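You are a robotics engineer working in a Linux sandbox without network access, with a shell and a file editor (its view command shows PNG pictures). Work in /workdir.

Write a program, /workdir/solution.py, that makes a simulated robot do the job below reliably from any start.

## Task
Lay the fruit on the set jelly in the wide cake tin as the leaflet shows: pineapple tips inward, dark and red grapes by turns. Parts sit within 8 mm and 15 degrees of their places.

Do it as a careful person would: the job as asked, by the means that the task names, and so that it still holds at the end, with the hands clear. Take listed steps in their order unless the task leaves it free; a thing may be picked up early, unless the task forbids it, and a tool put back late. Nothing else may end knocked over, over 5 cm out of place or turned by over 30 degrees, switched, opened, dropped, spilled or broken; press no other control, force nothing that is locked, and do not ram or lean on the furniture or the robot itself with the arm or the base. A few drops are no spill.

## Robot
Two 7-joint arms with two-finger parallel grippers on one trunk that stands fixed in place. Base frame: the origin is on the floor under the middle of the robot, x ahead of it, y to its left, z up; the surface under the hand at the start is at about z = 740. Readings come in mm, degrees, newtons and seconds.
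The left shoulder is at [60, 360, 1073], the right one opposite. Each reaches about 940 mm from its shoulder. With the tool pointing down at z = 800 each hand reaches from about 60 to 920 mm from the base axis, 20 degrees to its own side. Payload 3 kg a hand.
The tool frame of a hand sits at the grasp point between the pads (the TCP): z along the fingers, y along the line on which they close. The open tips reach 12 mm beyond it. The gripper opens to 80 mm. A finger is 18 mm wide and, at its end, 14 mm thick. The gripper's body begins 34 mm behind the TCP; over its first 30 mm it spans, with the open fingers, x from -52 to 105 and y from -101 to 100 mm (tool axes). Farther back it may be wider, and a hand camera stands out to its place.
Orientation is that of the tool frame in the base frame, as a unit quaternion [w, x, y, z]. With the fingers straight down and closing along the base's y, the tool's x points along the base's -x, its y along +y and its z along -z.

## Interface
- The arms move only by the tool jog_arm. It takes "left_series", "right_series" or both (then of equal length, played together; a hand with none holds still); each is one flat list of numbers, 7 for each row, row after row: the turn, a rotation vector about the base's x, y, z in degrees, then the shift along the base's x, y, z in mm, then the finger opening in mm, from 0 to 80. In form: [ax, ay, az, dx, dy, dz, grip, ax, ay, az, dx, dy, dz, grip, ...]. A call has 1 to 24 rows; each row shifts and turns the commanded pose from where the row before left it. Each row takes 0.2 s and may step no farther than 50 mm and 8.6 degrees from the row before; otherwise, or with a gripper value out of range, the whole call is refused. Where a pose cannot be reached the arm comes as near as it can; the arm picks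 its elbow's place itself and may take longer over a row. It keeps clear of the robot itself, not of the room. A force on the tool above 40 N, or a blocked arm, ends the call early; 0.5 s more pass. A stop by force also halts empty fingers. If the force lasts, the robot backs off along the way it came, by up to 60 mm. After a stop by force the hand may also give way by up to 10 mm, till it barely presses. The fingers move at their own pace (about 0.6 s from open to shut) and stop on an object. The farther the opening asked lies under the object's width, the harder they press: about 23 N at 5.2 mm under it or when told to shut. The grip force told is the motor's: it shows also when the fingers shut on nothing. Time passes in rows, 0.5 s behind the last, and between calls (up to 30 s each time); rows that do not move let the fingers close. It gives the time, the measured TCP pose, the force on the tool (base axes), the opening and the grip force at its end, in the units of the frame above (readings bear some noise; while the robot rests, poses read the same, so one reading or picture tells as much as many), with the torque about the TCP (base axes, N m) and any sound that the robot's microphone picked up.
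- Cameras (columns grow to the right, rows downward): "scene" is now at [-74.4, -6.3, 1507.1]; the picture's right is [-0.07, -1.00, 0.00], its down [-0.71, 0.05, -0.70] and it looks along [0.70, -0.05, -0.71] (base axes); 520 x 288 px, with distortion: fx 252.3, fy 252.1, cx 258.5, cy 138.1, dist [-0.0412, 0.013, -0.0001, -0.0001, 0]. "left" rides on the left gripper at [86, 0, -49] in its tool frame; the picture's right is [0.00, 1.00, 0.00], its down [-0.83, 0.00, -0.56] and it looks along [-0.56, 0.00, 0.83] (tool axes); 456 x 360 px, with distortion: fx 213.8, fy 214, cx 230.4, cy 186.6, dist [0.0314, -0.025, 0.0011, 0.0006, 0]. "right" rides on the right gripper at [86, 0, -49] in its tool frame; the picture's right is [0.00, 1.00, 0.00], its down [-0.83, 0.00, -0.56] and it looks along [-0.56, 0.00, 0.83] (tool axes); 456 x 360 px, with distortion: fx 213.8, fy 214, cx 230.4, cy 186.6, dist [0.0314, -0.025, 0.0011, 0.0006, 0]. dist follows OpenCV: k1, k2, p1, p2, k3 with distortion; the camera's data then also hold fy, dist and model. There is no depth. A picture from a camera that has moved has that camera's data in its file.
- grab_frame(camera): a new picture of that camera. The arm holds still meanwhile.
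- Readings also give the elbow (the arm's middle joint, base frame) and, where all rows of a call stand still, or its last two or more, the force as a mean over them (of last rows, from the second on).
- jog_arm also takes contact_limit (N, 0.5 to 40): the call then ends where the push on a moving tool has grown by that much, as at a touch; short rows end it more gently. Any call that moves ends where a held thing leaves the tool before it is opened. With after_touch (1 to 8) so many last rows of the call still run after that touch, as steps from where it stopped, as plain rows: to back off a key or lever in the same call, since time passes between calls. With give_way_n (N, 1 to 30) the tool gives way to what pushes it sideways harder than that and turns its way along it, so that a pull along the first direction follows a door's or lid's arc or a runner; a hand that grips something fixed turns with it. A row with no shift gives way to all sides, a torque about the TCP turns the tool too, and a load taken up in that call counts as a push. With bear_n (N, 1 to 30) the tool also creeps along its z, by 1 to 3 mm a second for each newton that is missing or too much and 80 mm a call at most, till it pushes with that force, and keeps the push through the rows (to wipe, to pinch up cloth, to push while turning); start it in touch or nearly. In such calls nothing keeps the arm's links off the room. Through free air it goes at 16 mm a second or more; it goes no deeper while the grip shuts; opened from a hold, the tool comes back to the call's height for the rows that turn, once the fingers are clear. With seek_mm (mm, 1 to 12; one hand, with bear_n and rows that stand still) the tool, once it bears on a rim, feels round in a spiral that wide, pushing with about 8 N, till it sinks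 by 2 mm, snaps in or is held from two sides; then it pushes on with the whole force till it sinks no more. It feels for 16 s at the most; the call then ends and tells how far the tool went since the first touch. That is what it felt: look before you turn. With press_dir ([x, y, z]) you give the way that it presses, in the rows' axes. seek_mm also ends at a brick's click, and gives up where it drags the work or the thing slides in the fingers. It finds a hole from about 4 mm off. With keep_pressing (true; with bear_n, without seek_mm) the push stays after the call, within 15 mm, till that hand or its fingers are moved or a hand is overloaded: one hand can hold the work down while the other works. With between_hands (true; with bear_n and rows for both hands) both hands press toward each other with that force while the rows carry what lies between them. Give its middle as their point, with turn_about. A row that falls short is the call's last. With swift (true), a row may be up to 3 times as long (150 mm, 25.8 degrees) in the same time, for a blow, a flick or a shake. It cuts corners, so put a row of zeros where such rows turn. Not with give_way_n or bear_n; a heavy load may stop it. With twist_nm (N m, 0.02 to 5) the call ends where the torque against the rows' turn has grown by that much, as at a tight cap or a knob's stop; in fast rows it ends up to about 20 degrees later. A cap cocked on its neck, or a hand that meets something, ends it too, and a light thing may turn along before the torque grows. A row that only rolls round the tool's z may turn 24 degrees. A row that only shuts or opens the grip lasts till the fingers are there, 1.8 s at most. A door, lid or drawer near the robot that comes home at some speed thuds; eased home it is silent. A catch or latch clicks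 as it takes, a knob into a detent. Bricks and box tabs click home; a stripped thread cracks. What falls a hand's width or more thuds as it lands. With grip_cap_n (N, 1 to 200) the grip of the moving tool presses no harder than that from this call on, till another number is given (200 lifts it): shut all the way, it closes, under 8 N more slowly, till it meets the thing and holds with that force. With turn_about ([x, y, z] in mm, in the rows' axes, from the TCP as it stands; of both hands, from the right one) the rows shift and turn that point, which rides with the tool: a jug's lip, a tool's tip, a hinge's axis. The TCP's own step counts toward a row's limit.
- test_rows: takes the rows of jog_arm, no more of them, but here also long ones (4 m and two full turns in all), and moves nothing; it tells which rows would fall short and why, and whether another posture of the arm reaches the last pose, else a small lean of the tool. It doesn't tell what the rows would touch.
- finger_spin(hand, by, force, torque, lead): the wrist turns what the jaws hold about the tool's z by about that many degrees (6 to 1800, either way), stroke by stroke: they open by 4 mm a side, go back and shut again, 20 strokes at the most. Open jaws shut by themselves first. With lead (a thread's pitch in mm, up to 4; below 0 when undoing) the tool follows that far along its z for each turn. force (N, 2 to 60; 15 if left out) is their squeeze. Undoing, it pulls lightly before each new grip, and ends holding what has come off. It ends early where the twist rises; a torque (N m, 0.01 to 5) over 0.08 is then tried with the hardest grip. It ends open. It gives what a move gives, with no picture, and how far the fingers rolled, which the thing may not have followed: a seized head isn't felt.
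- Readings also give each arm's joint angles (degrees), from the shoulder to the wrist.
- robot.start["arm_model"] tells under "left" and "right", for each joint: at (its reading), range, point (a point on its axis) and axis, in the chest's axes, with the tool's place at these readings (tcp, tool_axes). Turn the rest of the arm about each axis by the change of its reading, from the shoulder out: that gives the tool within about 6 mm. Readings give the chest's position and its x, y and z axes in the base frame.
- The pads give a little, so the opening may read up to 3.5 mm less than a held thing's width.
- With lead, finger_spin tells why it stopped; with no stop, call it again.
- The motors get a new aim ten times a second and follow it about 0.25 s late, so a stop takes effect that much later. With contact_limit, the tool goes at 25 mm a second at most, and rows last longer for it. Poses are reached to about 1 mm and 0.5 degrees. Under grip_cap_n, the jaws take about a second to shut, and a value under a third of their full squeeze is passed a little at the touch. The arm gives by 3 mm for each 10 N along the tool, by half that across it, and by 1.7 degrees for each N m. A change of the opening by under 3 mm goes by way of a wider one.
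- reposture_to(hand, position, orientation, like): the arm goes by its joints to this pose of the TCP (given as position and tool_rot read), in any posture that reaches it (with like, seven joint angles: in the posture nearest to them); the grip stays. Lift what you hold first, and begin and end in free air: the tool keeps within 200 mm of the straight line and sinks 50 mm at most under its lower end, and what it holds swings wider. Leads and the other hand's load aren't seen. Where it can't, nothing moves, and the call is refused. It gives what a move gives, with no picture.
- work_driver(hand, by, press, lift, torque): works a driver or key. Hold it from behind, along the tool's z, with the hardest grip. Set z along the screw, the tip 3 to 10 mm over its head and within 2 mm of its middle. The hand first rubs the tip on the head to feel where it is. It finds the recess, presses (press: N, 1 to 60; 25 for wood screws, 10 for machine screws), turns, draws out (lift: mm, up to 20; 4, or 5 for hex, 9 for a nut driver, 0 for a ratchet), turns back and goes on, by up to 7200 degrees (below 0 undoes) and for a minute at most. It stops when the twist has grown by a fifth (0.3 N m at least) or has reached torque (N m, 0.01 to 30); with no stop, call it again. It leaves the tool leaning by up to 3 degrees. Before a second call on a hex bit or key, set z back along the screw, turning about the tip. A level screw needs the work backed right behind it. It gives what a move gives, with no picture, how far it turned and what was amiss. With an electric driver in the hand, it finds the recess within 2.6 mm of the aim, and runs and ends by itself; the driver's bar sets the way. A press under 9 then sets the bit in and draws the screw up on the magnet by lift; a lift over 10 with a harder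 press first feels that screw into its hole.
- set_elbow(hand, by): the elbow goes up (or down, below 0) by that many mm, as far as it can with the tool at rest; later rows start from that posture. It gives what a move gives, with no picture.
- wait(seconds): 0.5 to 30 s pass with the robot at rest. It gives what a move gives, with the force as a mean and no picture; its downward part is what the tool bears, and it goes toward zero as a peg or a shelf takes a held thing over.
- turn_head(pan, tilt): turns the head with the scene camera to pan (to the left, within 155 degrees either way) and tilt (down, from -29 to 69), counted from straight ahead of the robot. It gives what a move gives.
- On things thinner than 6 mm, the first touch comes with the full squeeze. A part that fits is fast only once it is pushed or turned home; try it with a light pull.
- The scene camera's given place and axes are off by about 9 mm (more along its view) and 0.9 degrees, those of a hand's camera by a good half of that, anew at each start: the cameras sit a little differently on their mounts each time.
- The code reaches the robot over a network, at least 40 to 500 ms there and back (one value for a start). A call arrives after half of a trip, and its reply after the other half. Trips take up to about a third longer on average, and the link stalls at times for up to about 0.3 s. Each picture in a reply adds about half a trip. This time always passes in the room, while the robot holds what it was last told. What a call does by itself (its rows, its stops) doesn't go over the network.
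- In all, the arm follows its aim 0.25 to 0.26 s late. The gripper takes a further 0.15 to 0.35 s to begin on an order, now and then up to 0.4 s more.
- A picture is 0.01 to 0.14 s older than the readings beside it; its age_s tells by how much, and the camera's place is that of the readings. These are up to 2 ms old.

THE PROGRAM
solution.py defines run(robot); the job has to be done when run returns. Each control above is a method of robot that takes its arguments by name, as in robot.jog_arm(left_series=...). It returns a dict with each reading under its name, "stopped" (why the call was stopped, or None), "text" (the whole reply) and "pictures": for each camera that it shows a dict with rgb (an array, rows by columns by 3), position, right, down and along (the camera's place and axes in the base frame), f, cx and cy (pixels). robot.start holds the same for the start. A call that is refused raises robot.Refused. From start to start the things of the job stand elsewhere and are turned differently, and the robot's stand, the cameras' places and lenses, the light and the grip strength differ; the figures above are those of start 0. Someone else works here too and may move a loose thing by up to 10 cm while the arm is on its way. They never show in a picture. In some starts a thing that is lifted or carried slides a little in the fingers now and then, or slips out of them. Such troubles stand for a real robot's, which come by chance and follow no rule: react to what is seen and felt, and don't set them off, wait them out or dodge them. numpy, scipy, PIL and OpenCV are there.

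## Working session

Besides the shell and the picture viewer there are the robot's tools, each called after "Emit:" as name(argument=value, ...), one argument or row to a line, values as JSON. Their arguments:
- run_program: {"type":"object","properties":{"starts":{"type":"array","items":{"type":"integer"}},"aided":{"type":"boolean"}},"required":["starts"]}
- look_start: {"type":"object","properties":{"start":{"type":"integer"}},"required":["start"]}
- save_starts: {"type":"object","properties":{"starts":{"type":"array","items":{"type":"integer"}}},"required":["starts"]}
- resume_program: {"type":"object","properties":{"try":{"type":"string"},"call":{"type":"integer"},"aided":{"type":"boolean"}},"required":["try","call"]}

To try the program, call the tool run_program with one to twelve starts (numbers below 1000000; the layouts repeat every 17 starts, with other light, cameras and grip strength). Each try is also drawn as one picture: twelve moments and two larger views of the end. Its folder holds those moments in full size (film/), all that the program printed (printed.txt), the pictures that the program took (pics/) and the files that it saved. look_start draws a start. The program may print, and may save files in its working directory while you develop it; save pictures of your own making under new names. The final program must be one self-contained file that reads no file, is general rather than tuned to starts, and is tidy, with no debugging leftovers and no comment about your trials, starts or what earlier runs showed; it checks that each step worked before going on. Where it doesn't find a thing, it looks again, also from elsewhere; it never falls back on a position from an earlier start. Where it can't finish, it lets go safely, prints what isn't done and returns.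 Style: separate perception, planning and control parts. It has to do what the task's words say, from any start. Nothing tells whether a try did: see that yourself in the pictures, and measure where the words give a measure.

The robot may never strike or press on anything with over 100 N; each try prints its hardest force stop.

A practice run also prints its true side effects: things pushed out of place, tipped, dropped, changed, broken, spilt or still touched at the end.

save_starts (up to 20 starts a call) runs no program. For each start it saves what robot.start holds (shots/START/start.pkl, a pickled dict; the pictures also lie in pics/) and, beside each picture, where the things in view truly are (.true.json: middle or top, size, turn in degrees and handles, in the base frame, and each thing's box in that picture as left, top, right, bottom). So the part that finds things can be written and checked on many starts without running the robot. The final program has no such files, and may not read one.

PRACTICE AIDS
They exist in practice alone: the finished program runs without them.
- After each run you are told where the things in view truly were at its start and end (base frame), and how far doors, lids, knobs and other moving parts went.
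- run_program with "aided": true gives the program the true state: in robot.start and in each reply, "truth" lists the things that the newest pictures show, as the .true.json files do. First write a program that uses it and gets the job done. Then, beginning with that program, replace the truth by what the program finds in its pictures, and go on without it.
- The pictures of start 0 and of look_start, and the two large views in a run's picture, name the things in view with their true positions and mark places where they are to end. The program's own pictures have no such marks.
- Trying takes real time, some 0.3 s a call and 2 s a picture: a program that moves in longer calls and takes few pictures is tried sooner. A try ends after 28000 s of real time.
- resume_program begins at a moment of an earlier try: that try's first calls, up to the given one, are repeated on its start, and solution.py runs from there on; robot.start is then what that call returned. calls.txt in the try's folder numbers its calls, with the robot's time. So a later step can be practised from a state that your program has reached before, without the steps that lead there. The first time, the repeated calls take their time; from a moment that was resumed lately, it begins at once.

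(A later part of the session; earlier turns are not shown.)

```bash
cd /workdir && sed -n 1,420p src/b_percept.py
```

```text
# =============================================================================
# Perception
# =============================================================================

COLOUR_THRESHOLD = {"green": 0.13, "yellow": 0.2, "red": 0.25, "dark": 0.3}
HIDING_COLOURS = {"green": ("yellow", "red", "dark"), "yellow": ("green", "red", "dark"),
                  "red": (), "dark": ()}
FAINT_EDGE = 0.04                           # change of log brightness per pixel
LEAST_WIRE_SUPPORT, LEAST_SIDE_SUPPORT = 0.16, 0.25
EDGE_INSET = {"green": 0.7, "yellow": 0.7, "red": 0.3, "dark": 0.3}     # pixels
EDGE_INSET_SPREAD = 0.3
FAINT_FIT, FAIR_FIT, GOOD_FIT, SURE_FIT = 0.3, 0.45, 0.55, 0.75     # shares of an outline that are borne out


@dataclass
class Camera:
    """What has been learnt of a hand camera: its mounting error and the table's colour in it."""
    shift: np.ndarray = field(default_factory=lambda: np.zeros(3))
    twist: np.ndarray = field(default_factory=lambda: np.zeros(3))
    table_colour: np.ndarray = None
    calibrated: bool = False


class View:
    """A picture of a hand camera, with the pose and opening of that hand and a load to overlook."""

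    def __init__(self, picture, camera, tool_position, tool_axes, opening, load=None):
        self.camera, self.opening, self.load = camera, opening, load
        self.tool_position, self.tool_axes = tool_position, tool_axes
        self.log_rgb = np.log(cv2.GaussianBlur(picture["rgb"].astype(np.float32), (0, 0), 0.7) + 6)
        self.size = self.log_rgb.shape[:2]
        self.told_position = np.array(picture["position"], float)
        self.told_axes = np.array([picture[name] for name in ("right", "down", "along")], float)
        self.focal = np.array([picture["f"], picture.get("fy", picture["f"])])
        self.centre = np.array([picture["cx"], picture["cy"]])
        self.distortion = np.array(picture.get("dist", np.zeros(5)), float)
        self.remount()

    def remount(self):
        """Take over the camera's present calibration."""
        self.position = self.told_position + self.camera.shift @ self.told_axes
        self.axes = Rotation.from_rotvec(self.camera.twist, degrees=True).as_matrix() @ self.told_axes
        self._colours, self._clear, self._edges = None, None, {}

    def project(self, points):
        """Pixels of points; those behind the camera land far outside the picture."""
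        local = (points - self.position) @ self.axes.T
        flat = local[..., :2] / np.maximum(local[..., 2:], 1.0)
        x, y = np.clip(flat[..., 0], -1.5, 1.5), np.clip(flat[..., 1], -1.5, 1.5)
        k1, k2, p1, p2, k3 = self.distortion
        r2 = np.minimum(x * x + y * y, 2.3)
        flat = flat * (1 + r2 * (k1 + r2 * (k2 + r2 * k3)))[..., None]
        flat += np.stack([2 * p1 * x * y + p2 * (r2 + 2 * x * x),
                          p1 * (r2 + 2 * y * y) + 2 * p2 * x * y], axis=-1)
        return np.where(local[..., 2:] > 1.0, flat * self.focal + self.centre, -9999.0)

    def on_level(self, pixels, z):
        """The points at height z that these pixels show."""
        matrix = np.array([[self.focal[0], 0, self.centre[0]], [0, self.focal[1], self.centre[1]], [0, 0, 1]])
        flat = cv2.undistortPoints(np.array(pixels, float).reshape(-1, 1, 2), matrix, self.distortion)[:, 0]
        rays = np.c_[flat, np.ones(len(flat))] @ self.axes
        return self.position + rays * ((z - self.position[2]) / np.minimum(rays[:, 2:], -1e-3))

    def pixels_per_mm(self, point):
        return self.focal[0] / max((point - self.position) @ self.axes[2], 1.0)

    def hull_mask(self, points, grow=0):
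        """The pixels that a convex body covers."""
        mask = np.zeros(self.size, np.uint8)
        hull = cv2.convexHull(np.clip(self.project(points), -2000, 2000).round().astype(np.int32))
        cv2.fillConvexPoly(mask, hull, 1)
        if grow:
            cv2.polylines(mask, [hull], True, 1, 2 * grow + 1)
        return mask > 0

    @property
    def clear(self):
        """1 where the picture shows the room, 0 where the own hand is in the way."""
        if self._clear is None:
            hidden = np.zeros(self.size, bool)
            for part in hand_parts_in_view(self.opening):
                hidden |= self.hull_mask(part @ self.tool_axes.T + self.tool_position,
                                         2 if self.camera.calibrated else 18)
            if self.load is not None:
                hidden |= self.hull_mask(self.load.points @ self.tool_axes.T + self.tool_position, 14)
            hidden[[0, -1], :] = hidden[:, [0, -1]] = True
            self._clear = (~hidden).astype(np.float32)
        return self._clear

    @property
    def colours(self):
        """How strongly each pixel has each fruit's colour; table, trays and tin give about 0."""
        if self._colours is None:
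            red, green, blue = np.moveaxis(self.log_rgb - self.camera.table_colour, 2, 0)
            warm, rich, bright = red - green, (red + green) / 2 - blue, (red + green + blue) / 3
            purple = cv2.GaussianBlur(np.minimum(warm - 0.6 * rich, 0.1 - rich), (0, 0), 0.7)
            purple = cv2.dilate(purple, cv2.getStructuringElement(cv2.MORPH_ELLIPSE, (7, 7)))
            strengths = {
                "green": np.minimum(0.6 * rich - warm, -2.2 * warm - 0.22 * rich),
                "yellow": np.minimum.reduce([rich, 4 * warm + 0.7 * rich + 0.1, 1.6 * rich - 3 * warm + 0.1]),
                "red": np.minimum(warm, 1.4 * warm - 0.8 * rich),
                "dark": np.minimum((purple - 0.04) / 0.2, (-bright - 0.35) / 0.8),
            }
            self._colours = {name: np.clip(value, 0, 1.2).astype(np.float32)
                             for name, value in strengths.items()}
        return self._colours

    @cached_property
    def _dimness(self):
        return -np.exp(self.log_rgb[..., 1] - self.camera.table_colour[1])

    def contrast(self, colour):
        """The layer that falls most sharply at the outline of a fruit of that colour."""
        if colour in ("red", "dark"):
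            return self._dimness
        return self.colours[colour]

    def edges(self, blur):
        """For each pixel the cosine and sine of twice its edge's slant, times that edge's
        distinctness, and as a third layer whether the pixel is clear."""
        if blur not in self._edges:
            across, down = (cv2.Sobel(self.log_rgb, cv2.CV_32F, *order, scale=1 / 8) for order in ((1, 0), (0, 1)))
            power = (across * across + down * down).sum(axis=2)
            weight = self.clear / (np.sqrt(power + 1e-9) * (np.sqrt(power) + FAINT_EDGE))
            slants = np.dstack([(down * down - across * across).sum(axis=2) * weight,
                                -2 * (across * down).sum(axis=2) * weight])
            if blur <= 1:   # a close fit heeds lines only, not soft shading
                slants -= 0.8 * cv2.GaussianBlur(slants, (0, 0), 5.5)
            self._edges[blur] = cv2.GaussianBlur(np.dstack([slants, self.clear]), (0, 0), blur)
        return self._edges[blur]

    def shows(self, points):
        """The share of these points that lie in the clear part of the picture."""
        return float(sample(self.clear, self.project(points)[None]).mean())


def sample(image, pixels):
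    """The image's values at a grid of pixels; 0 outside it."""
    return cv2.remap(image, np.clip(pixels, -9999, 9999).astype(np.float32), None, cv2.INTER_LINEAR)


def box_corners(xs, ys, zs):
    return np.array(list(product(xs, ys, zs)), float)


def hand_parts_in_view(opening):
    """The convex parts of a hand that its own camera sees, in the tool frame."""
    parts = [box_corners((-20, 20), (-101, 101), (-34, -60))]
    for side in (-1, 1):
        def slab(half_width, inner, outer, z):
            return box_corners((-half_width, half_width), side * (opening / 2 + np.array([inner, outer])), (z,))
        pad_root = slab(FINGER_HALF_WIDTH, 0, PAD_THICKNESS, -6)
        parts.append(np.vstack([slab(FINGER_HALF_WIDTH, 0, PAD_THICKNESS, FINGER_TIP), pad_root]))
        parts.append(np.vstack([slab(FINGER_HALF_WIDTH, 6, PAD_THICKNESS, -5),
                                slab(10.5, 9, 26, -22), slab(10.5, 0, 26, -36)]))
    return parts


def measure_table_colour(views):
    """The commonest colour in the middle of pictures taken from high over the table."""
    pixels = np.vstack([view.log_rgb[view.size[0] // 6:view.size[0] * 3 // 5:3, ::3].reshape(-1, 3)
                        for view in views])
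    tint = pixels - pixels.mean(axis=1, keepdims=True)
    usual = np.median(tint, axis=0)
    for width in (0.1, 0.06, 0.04):
        alike = np.linalg.norm(tint - usual, axis=1) < width
        if alike.any():
            usual = np.median(tint[alike], axis=0)
    return (usual + np.median(pixels.mean(axis=1))).astype(np.float32)


# ---- Tin, trays and leaflet ---------------------------------------------------

@dataclass
class Wireframe:
    """Points on a thing's edges, the edges' directions, and the sides they are seen from."""
    points: np.ndarray
    tangents: np.ndarray
    facing: np.ndarray

    @classmethod
    def of(cls, *loops):
        """From closed loops, each with the side it is seen from: 1 outside, -1 inside, 0 any."""
        tangents = [np.roll(loop, -1, axis=0) - loop for loop, _ in loops]
        return cls(np.vstack([loop + step / 2 for (loop, _), step in zip(loops, tangents)]),
                   np.vstack([step / np.linalg.norm(step, axis=1, keepdims=True) for step in tangents]),
                   np.vstack([side * np.cross(step, Z_AXIS) for (_, side), step in zip(loops, tangents)]))

    def __getitem__(self, part):
        return Wireframe(self.points[part], self.tangents[part], self.facing[part])


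def circle(radius, z):
    return np.c_[radius * heading(np.arange(0, 360, 4)), np.full(90, z)]


def polygon(corners, per_side):
    ends = np.roll(corners, -1, axis=0)
    return np.vstack([np.linspace(start, end, per_side, endpoint=False) for start, end in zip(corners, ends)])


def rectangle(half, z):
    return polygon(np.array([(x * half[0], y * half[1], z) for x, y in ((1, 1), (-1, 1), (-1, -1), (1, -1))]), 30)


def leaflet_frame(left, right, low, high, per_side):
    """A frame on the leaflet's face, in shares of its half width and of its height."""
    return polygon(np.array([(-LEAFLET_HALF[0] + 1.5 + up * (LEAFLET_HALF[0] + LEAFLET_RIDGE), side * LEAFLET_HALF[1],
                              up * LEAFLET_HEIGHT)
                             for side, up in ((left, low), (right, low), (right, high), (left, high))]), per_side)


TIN_WIRE = Wireframe.of((circle(TIN_OUTER, TIN_HEIGHT), 0), (circle(TIN_INNER, TIN_HEIGHT), 0),
                        (circle(JELLY_RADIUS, JELLY_HEIGHT), -1))
TRAY_WIRE = Wireframe.of((rectangle(TRAY_HALF - 1, TRAY_HEIGHT - 2), 0))
LEAFLET_WIRE = Wireframe.of((leaflet_frame(-1, 1, 0, 1, 40), 0),
                            *[(leaflet_frame(left, left + 0.48, 0.025, 0.467, 8), 0) for left in (-0.96, -0.48, 0, 0.48)])


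def wire_support(views, wire, middles, yaw, table, blur):
    """For each place on the table, how well the pictures' edges follow the wireframe there."""
    axes = turn(Z_AXIS, yaw)
    points = (wire.points @ axes.T + np.c_[middles, np.full(len(middles), table)][:, None]).astype(np.float32)
    agreement, seen = np.zeros((2, *points.shape[:2]))
    for view in views:
        pixels = view.project(points)
        right, down = np.moveaxis(view.project(points + wire.tangents @ axes.T) - pixels, -1, 0)
        cosine, sine, clear = np.moveaxis(sample(view.edges(blur), pixels), -1, 0)
        faces = ((view.position - points) * (wire.facing @ axes.T)).sum(axis=-1) >= 0
        agreement += faces * (cosine * (right ** 2 - down ** 2) + sine * 2 * right * down) / (right ** 2 + down ** 2 + 1e-9)
        seen += faces * clear
    counted = np.minimum(seen, 1)
    return (agreement / np.maximum(seen, 1)).sum(axis=1) / np.maximum(counted.sum(axis=1), 0.25 * len(wire.points))


def grid(middle, half, step):
    xs, ys = (centre + step * np.arange(-(reach // step), reach // step + 1)
              for centre, reach in zip(middle, np.broadcast_to(half, 2)))
    return np.array(list(product(xs, ys)))


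def fit_wire(views, wire, footing, table, may_turn=True):
    """Improve a footing that is right to about 15 mm."""
    for step, blur in ((4.0, 2.0), (2.0, 1.0), (1.0, 0.7), (0.3, 0.7)):
        middles = grid(footing.middle, 4.01 * step, step)
        yaws = footing.yaw + step * 0.4 * (np.arange(-3, 4) if may_turn else np.zeros(1))
        support = np.array([wire_support(views, wire, middles, yaw, table, blur) for yaw in yaws])
        best_yaw, best_middle = np.unravel_index(support.argmax(), support.shape)
        footing = Footing(middles[best_middle], float(yaws[best_yaw]), float(support.max()))
    return footing


def search_wire(views, wire, middle, half, yaws, table, number):
    """The best footings of a thing within a region, the best first."""
    middles = grid(middle, half, 10.0)
    coarse = np.array([wire_support(views, wire[::3], middles, yaw, table, 3.0) for yaw in yaws])
    found = []
    for _ in range(number):
        best_yaw, best_middle = np.unravel_index(coarse.argmax(), coarse.shape)
        found.append(fit_wire(views, wire, Footing(middles[best_middle], yaws[best_yaw]), table, wire is not TIN_WIRE))
        coarse[:, np.linalg.norm(middles - middles[best_middle], axis=1) < 35] = -1
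    return sorted(found, key=lambda footing: -footing.support)


def find_footings(layout, views):
    """Search the pictures for the tin, the leaflet and the trays."""
    def search(wire, middle, half, number):
        found = search_wire(views, wire, middle, half, (0.0,), layout.table, number)
        return [footing for footing in found if footing.support > LEAST_WIRE_SUPPORT]

    layout.tin = next(iter(search(TIN_WIRE, (620, 0), (300, 600), 2)), None)
    layout.leaflet = next(iter(search(LEAFLET_WIRE, (900, 0), (250, 600), 4)), None)
    layout.trays = []
    for tray in search(TRAY_WIRE, (650, 0), (300, 750), 8):
        others = layout.trays + ([layout.tin] if layout.tin else [])
        sides = [wire_support(views, TRAY_WIRE[side], tray.middle[None], tray.yaw, layout.table, 2.0)[0]
                 for side in np.split(np.arange(len(TRAY_WIRE.points)), 4)]
        if (min(sides) > LEAST_SIDE_SUPPORT
                and all(apart(tray.middle, other.middle) > 2 * TRAY_HALF.min() - 10 for other in others)):
            layout.trays.append(tray)


def has_moved(views, wire, footing, table):
    """Whether the pictures show the place of a thing, but not the thing within about 3 mm of it."""
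    points = wire.points @ turn(Z_AXIS, footing.yaw).T + np.r_[footing.middle, table]
    if max((view.shows(points) for view in views), default=0.0) < 0.3:
        return False
    middles = grid(footing.middle, 12.01, 1.0)
    support = wire_support(views, wire, middles, footing.yaw, table, 0.7)
    close = np.linalg.norm(middles - footing.middle, axis=1) < 3.1
    return bool(support[close].max() < max(LEAST_WIRE_SUPPORT, 0.85 * support.max()))


def follow_footing(views, wire, footing, table):
    """The footing of a thing that may have been shifted a little way, or None if it is not seen."""
    found = search_wire(views, wire, footing.middle, 130.0, (footing.yaw,), table, 2)
    found.append(fit_wire(views, wire, footing, table, wire is not TIN_WIRE))
    best = max(found, key=lambda candidate: candidate.support)
    return best if best.support > LEAST_WIRE_SUPPORT else None


# ---- Fruit ------------------------------------------------------------------

def silhouette(view, fruit, number=48):
    """Evenly spread points of the fruit's outline: in space, in the picture, and their normals."""
    points = fruit.points
    pixels = view.project(points)
    ring = cv2.convexHull(pixels.astype(np.float32), returnPoints=False)[:, 0]
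    ring = np.r_[ring, ring[0]]
    sides = np.diff(pixels[ring], axis=0)
    lengths = np.linalg.norm(sides, axis=1) + 1e-9
    along = np.r_[0, np.cumsum(lengths)]
    stations = (np.arange(number) + 0.5) / number * along[-1]
    side = np.searchsorted(along, stations) - 1
    share = ((stations - along[side]) / lengths[side])[:, None]
    spots = points[ring[side]] * (1 - share) + points[ring[side + 1]] * share
    normals = np.c_[sides[side, 1], -sides[side, 0]] / lengths[side, None]
    return spots, view.project(spots), normals


def find_edges(view, colour, pixels, normals, window):
    """How far along each normal the colour ends; also whether it does, and whether that is in sight."""
    steps = np.arange(-window - 2, window + 2.01, 0.5)
    probes = pixels[:, None] + normals[:, None] * steps[None, :, None]
    profile, contrast = sample(view.colours[colour], probes), sample(view.contrast(colour), probes)
    unhidden = sample(view.clear, probes) > 0.99
    for other in HIDING_COLOURS[colour]:
        unhidden &= sample(view.colours[other], probes) < 2.2 * COLOUR_THRESHOLD[other]
    inside, outside = profile[:, :-8], profile[:, 8:]
    unhidden = unhidden[:, :-8] & unhidden[:, 4:-4] & unhidden[:, 8:]
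    fall, steps = contrast[:, 3:-5] - contrast[:, 5:-3], steps[4:-4]
    is_edge = unhidden & (inside > COLOUR_THRESHOLD[colour] * 0.8) & (outside < 0.5 * inside)
    merit = np.where(is_edge, fall * np.exp(-0.5 * (steps / window) ** 2), 0)
    rows, best = np.arange(len(pixels)), merit.argmax(axis=1).clip(1, len(steps) - 2)
    before, peak, after = (fall[rows, best + shift] for shift in (-1, 0, 1))
    offsets = steps[best] + 0.5 * np.clip((after - before) / np.maximum(2 * (2 * peak - before - after), 1e-6), -1, 1)
    return offsets, merit[rows, best] > 0.01, unhidden[:, len(steps) // 2]


def fit_fruit(views, fruit, shifts, turns=(), search=6.0):
    """Move a fruit till its outline lies on the edges of its colour.

    It may shift along and turn about the given axes, each with a likely size.  Blur draws
    the edges of a colour inward, so their common inset is fitted along with the pose.
    """
    fruit = replace(fruit)
    likely = np.array([size for _, size in (*shifts, *turns)] + [EDGE_INSET_SPREAD])
    moved = np.zeros(len(likely))
    for stage in (1.0, 0.7, 0.4, 0.2, 0.0, 0.0):
        slopes, gaps, visible = [], [], 0
        for view in views:
            spots, pixels, normals = silhouette(view, fruit)
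            pixels = pixels - normals * (EDGE_INSET[fruit.kind.colour] + moved[-1])
            window = np.ceil(max(2.0, stage * search * view.pixels_per_mm(fruit.middle)))
            offsets, found, unhidden = find_edges(view, fruit.kind.colour, pixels, normals, min(window, 40))
            motions = [axis for axis, _ in shifts]
            motions += [np.cross(axis, spots - fruit.middle) * np.radians(1) for axis, _ in turns]
            here = view.project(spots)
            slope = [((view.project(spots + 0.1 * motion) - here) * normals).sum(1) * 10 for motion in motions]
            slopes.append(np.array(slope + [-np.ones(len(spots))]).T[found])
            gaps.append(offsets[found])
            visible += (unhidden | found).sum()
        slopes, gaps = np.vstack(slopes), np.concatenate(gaps)
        if len(gaps) < 6:
            return replace(fruit, support=0.0)
        step = np.zeros(len(likely))
        for tolerance in (window, window / 2, max(window / 4, 0.7)):
            weights = 0.25 / (1 + ((gaps - slopes @ step) / tolerance) ** 2)
            step = np.linalg.solve(slopes.T @ (slopes * weights[:, None]) + np.diag(likely ** -2.0),
                                   slopes.T @ (weights * gaps) - moved / likely ** 2)
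        moved += step
        fruit.middle = fruit.middle + sum(axis * size for (axis, _), size in zip(shifts, step))
        for (axis, _), size in zip(turns, step[len(shifts):]):
            fruit.axes = turn(axis, size) @ fruit.axes
    tolerance = max(1.0, 0.8 * views[0].pixels_per_mm(fruit.middle))
    agreement = np.exp(-0.5 * ((gaps - slopes @ step) / tolerance) ** 2).sum()
    fruit.support = float(agreement / max(visible, 28 * len(views)) * filling(views, fruit))
    fruit.sharpness = max(view.pixels_per_mm(fruit.middle) for view in views)
    return fruit


def filling(views, fruit):
    """1 if enough of the fruit's picture has its colour, less for a mere rim of it."""
    colour = fruit.kind.colour
    shares = []
    for view in views:
        body = view.hull_mask(fruit.points) & (view.clear > 0)
        shares.append((view.colours[colour][body] > COLOUR_THRESHOLD[colour]).sum() / max(body.sum(), 1))
    return min(1.0, max(shares) / 0.45)


def fit_lying(views, fruit, search=6.0, any_yaw=False):
    """Fit a fruit that lies flat; its height is known once the camera's mounting is."""
    shifts = [(X_AXIS, 30.0), (Y_AXIS, 30.0)] + ([] if views[0].camera.calibrated else [(Z_AXIS, 12.0)])
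    if fruit.kind.is_round:
        return fit_fruit(views, fruit, shifts, search=search)
    starts = range(0, 360, 40) if any_yaw else (0,)
    return max((fit_fruit(views, replace(fruit, axes=turn(Z_AXIS, start) @ fruit.axes), shifts,
                          [(Z_AXIS, 60.0)], search) for start in starts), key=lambda fit: fit.support)


def unexplained(view, colour, known):
    """The pixels of a colour that the known fruit do not account for."""
    mask = (view.colours[colour] > COLOUR_THRESHOLD[colour]) & (view.clear > 0)
    for fruit in known:
        if fruit.kind.colour == colour and view.shows(fruit.points) > 0:
            mask &= ~view.hull_mask(fruit.points, grow=2)
    return mask


def colour_patches(view, colour, known):
    """Masks of the connected patches among those pixels."""
    number, labels, stats, _ = cv2.connectedComponentsWithStats(unexplained(view, colour, known).astype(np.uint8))
    return [labels == label for label in range(1, number) if stats[label, cv2.CC_STAT_AREA] >= 10]


def patch_starts(view, patch):
    """Pixels from which to fit fruit to a patch: its middle, then the middles of its two ends."""
    pixels = np.argwhere(patch)[:, ::-1].astype(float)
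    middle = pixels.mean(axis=0)
```

```bash
cd /workdir && sed -n 420,650p src/b_percept.py
```

```text
    middle = pixels.mean(axis=0)
    lengthwise = (pixels - middle) @ np.linalg.eigh(np.cov(pixels.T))[1][:, 1]
    return [middle, pixels[lengthwise > 0].mean(axis=0), pixels[lengthwise <= 0].mean(axis=0)]


def in_sight(view, layout, point):
    """Whether a point is near and steep enough below a camera, and not behind tin or leaflet."""
    ray = view.position - point
    length = np.linalg.norm(ray)
    if length > 560 or ray[2] < 0.42 * length:
        return False
    line = point + ray * np.arange(3, length, 2.0)[:, None] / length
    return bool(replace(layout, trays=[]).distance(line).min() > 0)


def fruit_seen_at(view, layout, pixel, kind):
    """The fruit of that kind whose middle this pixel would show, or None."""
    for floor in (JELLY_HEIGHT + KIWI.height, JELLY_HEIGHT, TRAY_FLOOR, 0.0):
        middle = view.on_level(pixel, layout.table + floor + kind.height / 2)[0]
        if layout.floor_at(middle, kind) > layout.table + floor - 1:
            return Fruit(kind, middle) if in_sight(view, layout, middle) else None
    return None


def find_fruit(view, layout, known=(), least_support=GOOD_FIT):
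    """The fruit that a picture shows lying in the layout, besides the known ones."""
    found = []
    for colour in COLOUR_THRESHOLD:
        for patch in colour_patches(view, colour, known):
            fits = []
            for (attempt, pixel), kind in product(enumerate(patch_starts(view, patch)), KINDS):
                guess = fruit_seen_at(view, layout, pixel, kind) if kind.colour == colour else None
                if guess is None:
                    continue
                fullness = patch.sum() / max(view.hull_mask(guess.points).sum(), 1)
                if (0.25 if attempt == 0 else 1.2) < fullness < 3.5:
                    fit = fit_lying([view], guess, search=0.5 * kind.radius, any_yaw=True)
                    covered = (patch & view.hull_mask(fit.points, grow=1)).sum() / patch.sum()
                    fits.append((fit.support * np.sqrt(covered), fit))
            for _, fit in sorted(fits, key=lambda pair: -pair[0]):
                if fit.support >= least_support and not any(overlap(fit, other) for other in (*found, *known)):
                    found.append(fit)
    return found


def overlap(first, second):
    """Whether two sightings must be of the same piece."""
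    return (first.kind.colour == second.kind.colour
            and apart(first.middle, second.middle) < 0.42 * (first.kind.radius + second.kind.radius) + 6
            and min(first.top, second.top) - max(first.foot, second.foot) > 6)


def confirm(view, layout, fruit):
    """Whether a picture shows a piece lying about where it is supposed to; a sharp one corrects its place."""
    if not layout.lies_flat(fruit) or view.shows(fruit.points) < 0.6 or not in_sight(view, layout, fruit.middle):
        return False
    fit = fit_lying([view], fruit, search=5.0)
    shift = apart(fit.middle, fruit.middle)
    if fit.support < GOOD_FIT or shift > 10:
        return False
    if fit.sharpness > (0.5 if shift > 4 else 1.0) * fruit.sharpness:
        fruit.middle, fruit.axes, fruit.support, fruit.sharpness = fit.middle, fit.axes, fit.support, fit.sharpness
    return True


def gather_fruit(layout, views):
    """Fill the layout with the fruit that the pictures show best, as many as the leaflet needs."""
    found = []
    for view in views:
        for fruit in found:
            confirm(view, layout, fruit)
        found += [fruit for fruit in find_fruit(view, layout, found) if view.shows(fruit.points) > 0.85]
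    for fruit in sorted(found, key=lambda fruit: -fruit.support):
        if layout.lacks(fruit.kind):
            layout.fruit.append(fruit)


def leads(view, layout, kind):
    """Spots at which a picture shows about as much unexplained colour as a piece of that kind has."""
    for patch in colour_patches(view, kind.colour, layout.fruit):
        guess = fruit_seen_at(view, layout, patch_starts(view, patch)[0], kind)
        if (guess is not None and layout.beyond_work_area(guess.middle) < 160
                and 0.2 < patch.sum() / max(view.hull_mask(guess.points).sum(), 1) < 4):
            yield guess.middle


def measure_slide(view, fruit):
    """How far a piece that is held on the jelly has slid along the pads, as a level vector."""
    along = np.cross(view.tool_axes[:, 1], Z_AXIS)
    fit = fit_fruit([view], fruit, [(along / np.linalg.norm(along), 6.0)], search=7.0)
    return (fit.middle - fruit.middle) * (fit.support > FAIR_FIT)


# ---- Fruit in any posture, from several sides -----------------------------------

def postures(kind):
    """Axes that are spread over all the ways in which a piece can lie."""
    rings = ((0, 1), (35, 6), (80, 8)) + (() if kind.is_slice else ((120, 8), (160, 4)))
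    return [turn(np.r_[heading(side), 0], tilt) @ turn(Z_AXIS, spin)
            for tilt, number in rings for side in np.arange(number) * 360 / number
            for spin in ((0,) if kind.is_round else range(0, 360, 60))]


def laid_flat(layout, fruit):
    """The piece as it would lie flat at its place."""
    height = layout.floor_at(fruit.middle, fruit.kind) + fruit.kind.height / 2
    return Fruit(fruit.kind, np.r_[fruit.middle[:2], height], turn(Z_AXIS, fruit.yaw))


def fit_posture(views, layout, guess):
    """The pose near a guess that fits the pictures best: lying flat, unless another is clearly better."""
    kind, search = guess.kind, 0.5 * guess.kind.radius
    lying = fit_lying(views, laid_flat(layout, guess), search, any_yaw=True)
    shifts, turns = [(axis, 15.0) for axis in np.eye(3)], [(axis, 40.0) for axis in np.eye(3)]
    fits = [fit_fruit(views, Fruit(kind, guess.middle, axes), shifts, turns, search) for axes in postures(kind)]
    fits = [fit_fruit(views, fit, shifts, turns, 3.0) for fit in sorted(fits, key=lambda fit: -fit.support)[:4]]
    best = max((fit for fit in fits if fit.foot > layout.floor_at(fit.middle) - 4),
               key=lambda fit: fit.support, default=lying)
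    if best.support < lying.support + 0.08:
        return lying
    if kind.is_slice and best.tilt > 90:
        best.axes = best.axes * (1, -1, -1)
    flat = laid_flat(layout, best)
    if best.tilt < 8 and abs(best.middle[2] - flat.middle[2]) < 3:
        return fit_lying(views, flat, 3.0)
    best.middle = best.middle + Z_AXIS * max(0.0, layout.floor_at(best.middle) - best.foot)
    return best


def densest_spot(views, layout, colour, centre, radius, passed):
    """The point round a centre at which the pictures agree most on unexplained colour, or None."""
    levels = grid(centre[:2], radius, 3.0)
    levels = levels[np.linalg.norm(levels - centre[:2], axis=1) < radius]
    points = np.stack([np.c_[levels, np.full(len(levels), layout.table + z)] for z in range(6, 72, 4)])
    votes, seen = np.zeros((2, *points.shape[:2]))
    for view in views:
        mask = unexplained(view, colour, layout.fruit).astype(np.float32)
        pixels = view.project(points)
        votes += sample(cv2.GaussianBlur(mask, (0, 0), 4 * view.pixels_per_mm(centre)), pixels)
        seen += sample(view.clear, pixels)
    density = votes / np.maximum(seen, 2)
    for spot in passed:
        density[np.linalg.norm(points - spot, axis=-1) < 14] = 0
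    if density.max() < 0.4:
        return None
    peak = points[np.unravel_index(density.argmax(), density.shape)]
    return points[(density > 0.9 * density.max()) & (np.linalg.norm(points - peak, axis=-1) < 16)].mean(axis=0)


def review(layout, views, centre, radius):
    """Settle, from pictures taken from several sides, which pieces lie round a point and how."""
    def views_of(fruit):
        return [view for view in views if view.shows(fruit.points) > 0.5]

    def admit(fit, least_support):
        is_borne = fit.foot < layout.floor_at(fit.middle) + 5 or layout.distance(
            np.vstack([fit.points, fit.middle - Z_AXIS * fit.kind.height / 2]), layout.fruit).min() < 9
        if (fit.support > least_support and is_borne and apart(fit.middle, centre) < radius + 10
                and len(views_of(fit)) > 1 and not any(overlap(fit, other) for other in layout.fruit)):
            layout.fruit.append(replace(fit, is_studied=True))

    known = [fruit for fruit in layout.fruit if apart(fruit.middle, centre) < radius and len(views_of(fruit)) > 1]
    layout.fruit = [fruit for fruit in layout.fruit if fruit not in known]
    for fruit in sorted(known, key=lambda fruit: fruit.foot):
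        fit = fit_lying(views_of(fruit), laid_flat(layout, fruit), search=5.0)
        if fruit.tilt > 1 or fit.support < SURE_FIT or np.linalg.norm(fit.middle - fruit.middle) > 3:
            fit = fit_posture(views_of(fruit), layout, fruit)
        admit(fit, FAINT_FIT if np.linalg.norm(fit.middle - fruit.middle) < 4 else GOOD_FIT)
    for colour in COLOUR_THRESHOLD:
        passed = []
        while len(passed) < 10 and (spot := densest_spot(views, layout, colour, centre, radius, passed)) is not None:
            passed.append(spot)
            guesses = [Fruit(kind, spot) for kind in KINDS if kind.colour == colour]
            fits = [fit_posture(views_of(guess), layout, guess) for guess in guesses if len(views_of(guess)) > 1]
            for fit in sorted(fits, key=lambda fit: -fit.support):
                admit(fit, FAIR_FIT if layout.lacks(fit.kind) else SURE_FIT)


# ---- The cameras' mounting --------------------------------------------------------

def group_sightings(sightings, within):
    """Gather (view, fruit) pairs into one list for each piece of fruit, the best seen first."""
    groups = []
    for view, fruit in sorted(sightings, key=lambda s: -s[1].support * s[0].pixels_per_mm(s[1].middle)):
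        near = [group for group in groups if group[0][1].kind is fruit.kind
                and apart(group[0][1].middle, fruit.middle) < within and all(view is not v for v, _ in group)]
        if near:
            min(near, key=lambda group: apart(group[0][1].middle, fruit.middle)).append((view, fruit))
        else:
            groups.append([(view, fruit)])
    return groups


def calibrate(camera, views, layout, heights_known):
    """Find the camera's mounting error from fruit seen from several sides.

    Returns how far above their supposed height the fruit lie, or None if too little was seen.
    """
    for within in (10.0,) if camera.calibrated else (26.0, 10.0):
        sightings = [(view, fruit) for view in views for fruit in find_fruit(view, layout, least_support=0.65)
                     if view.shows(fruit.points) > 0.9]
        groups = [group for group in group_sightings(sightings, within) if len(group) >= 2]
        if len({id(view) for group in groups for view, _ in group}) < len(views) - 2:
            return None
        seen = [(view, index, view.project(fruit.middle))
                for index, group in enumerate(groups) for view, fruit in group]
        by_view = [(view, [index for v, index, _ in seen if v is view], [pixel for v, _, pixel in seen if v is view])
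                   for view in views]
        guesses = np.array([np.median([fruit.middle for _, fruit in group], axis=0) for group in groups])

        def misfit(values):
            camera.shift, camera.twist, places = values[:3], values[3:6], values[6:].reshape(-1, 3)
            errors = [camera.shift / 30, camera.twist / 3, (places - guesses)[:, 2] / (2 if heights_known else 30)]
            for view, indices, pixels in by_view:
                view.remount()
                if indices:
                    errors.append((view.project(places[indices]) - pixels).ravel())
            return np.concatenate(errors)

        best = least_squares(misfit, np.r_[camera.shift, camera.twist, guesses.ravel()],
                             loss="soft_l1", f_scale=0.4, max_nfev=40)
        camera.calibrated = True
        pixel_errors = misfit(best.x)[6 + len(groups):]
    if np.percentile(np.abs(pixel_errors), 80) > 1.0:
        return None
    rises = (best.x[6:].reshape(-1, 3) - guesses)[:, 2]
    return float(np.median(np.repeat(rises, [len(group) - 1 for group in groups])))
```

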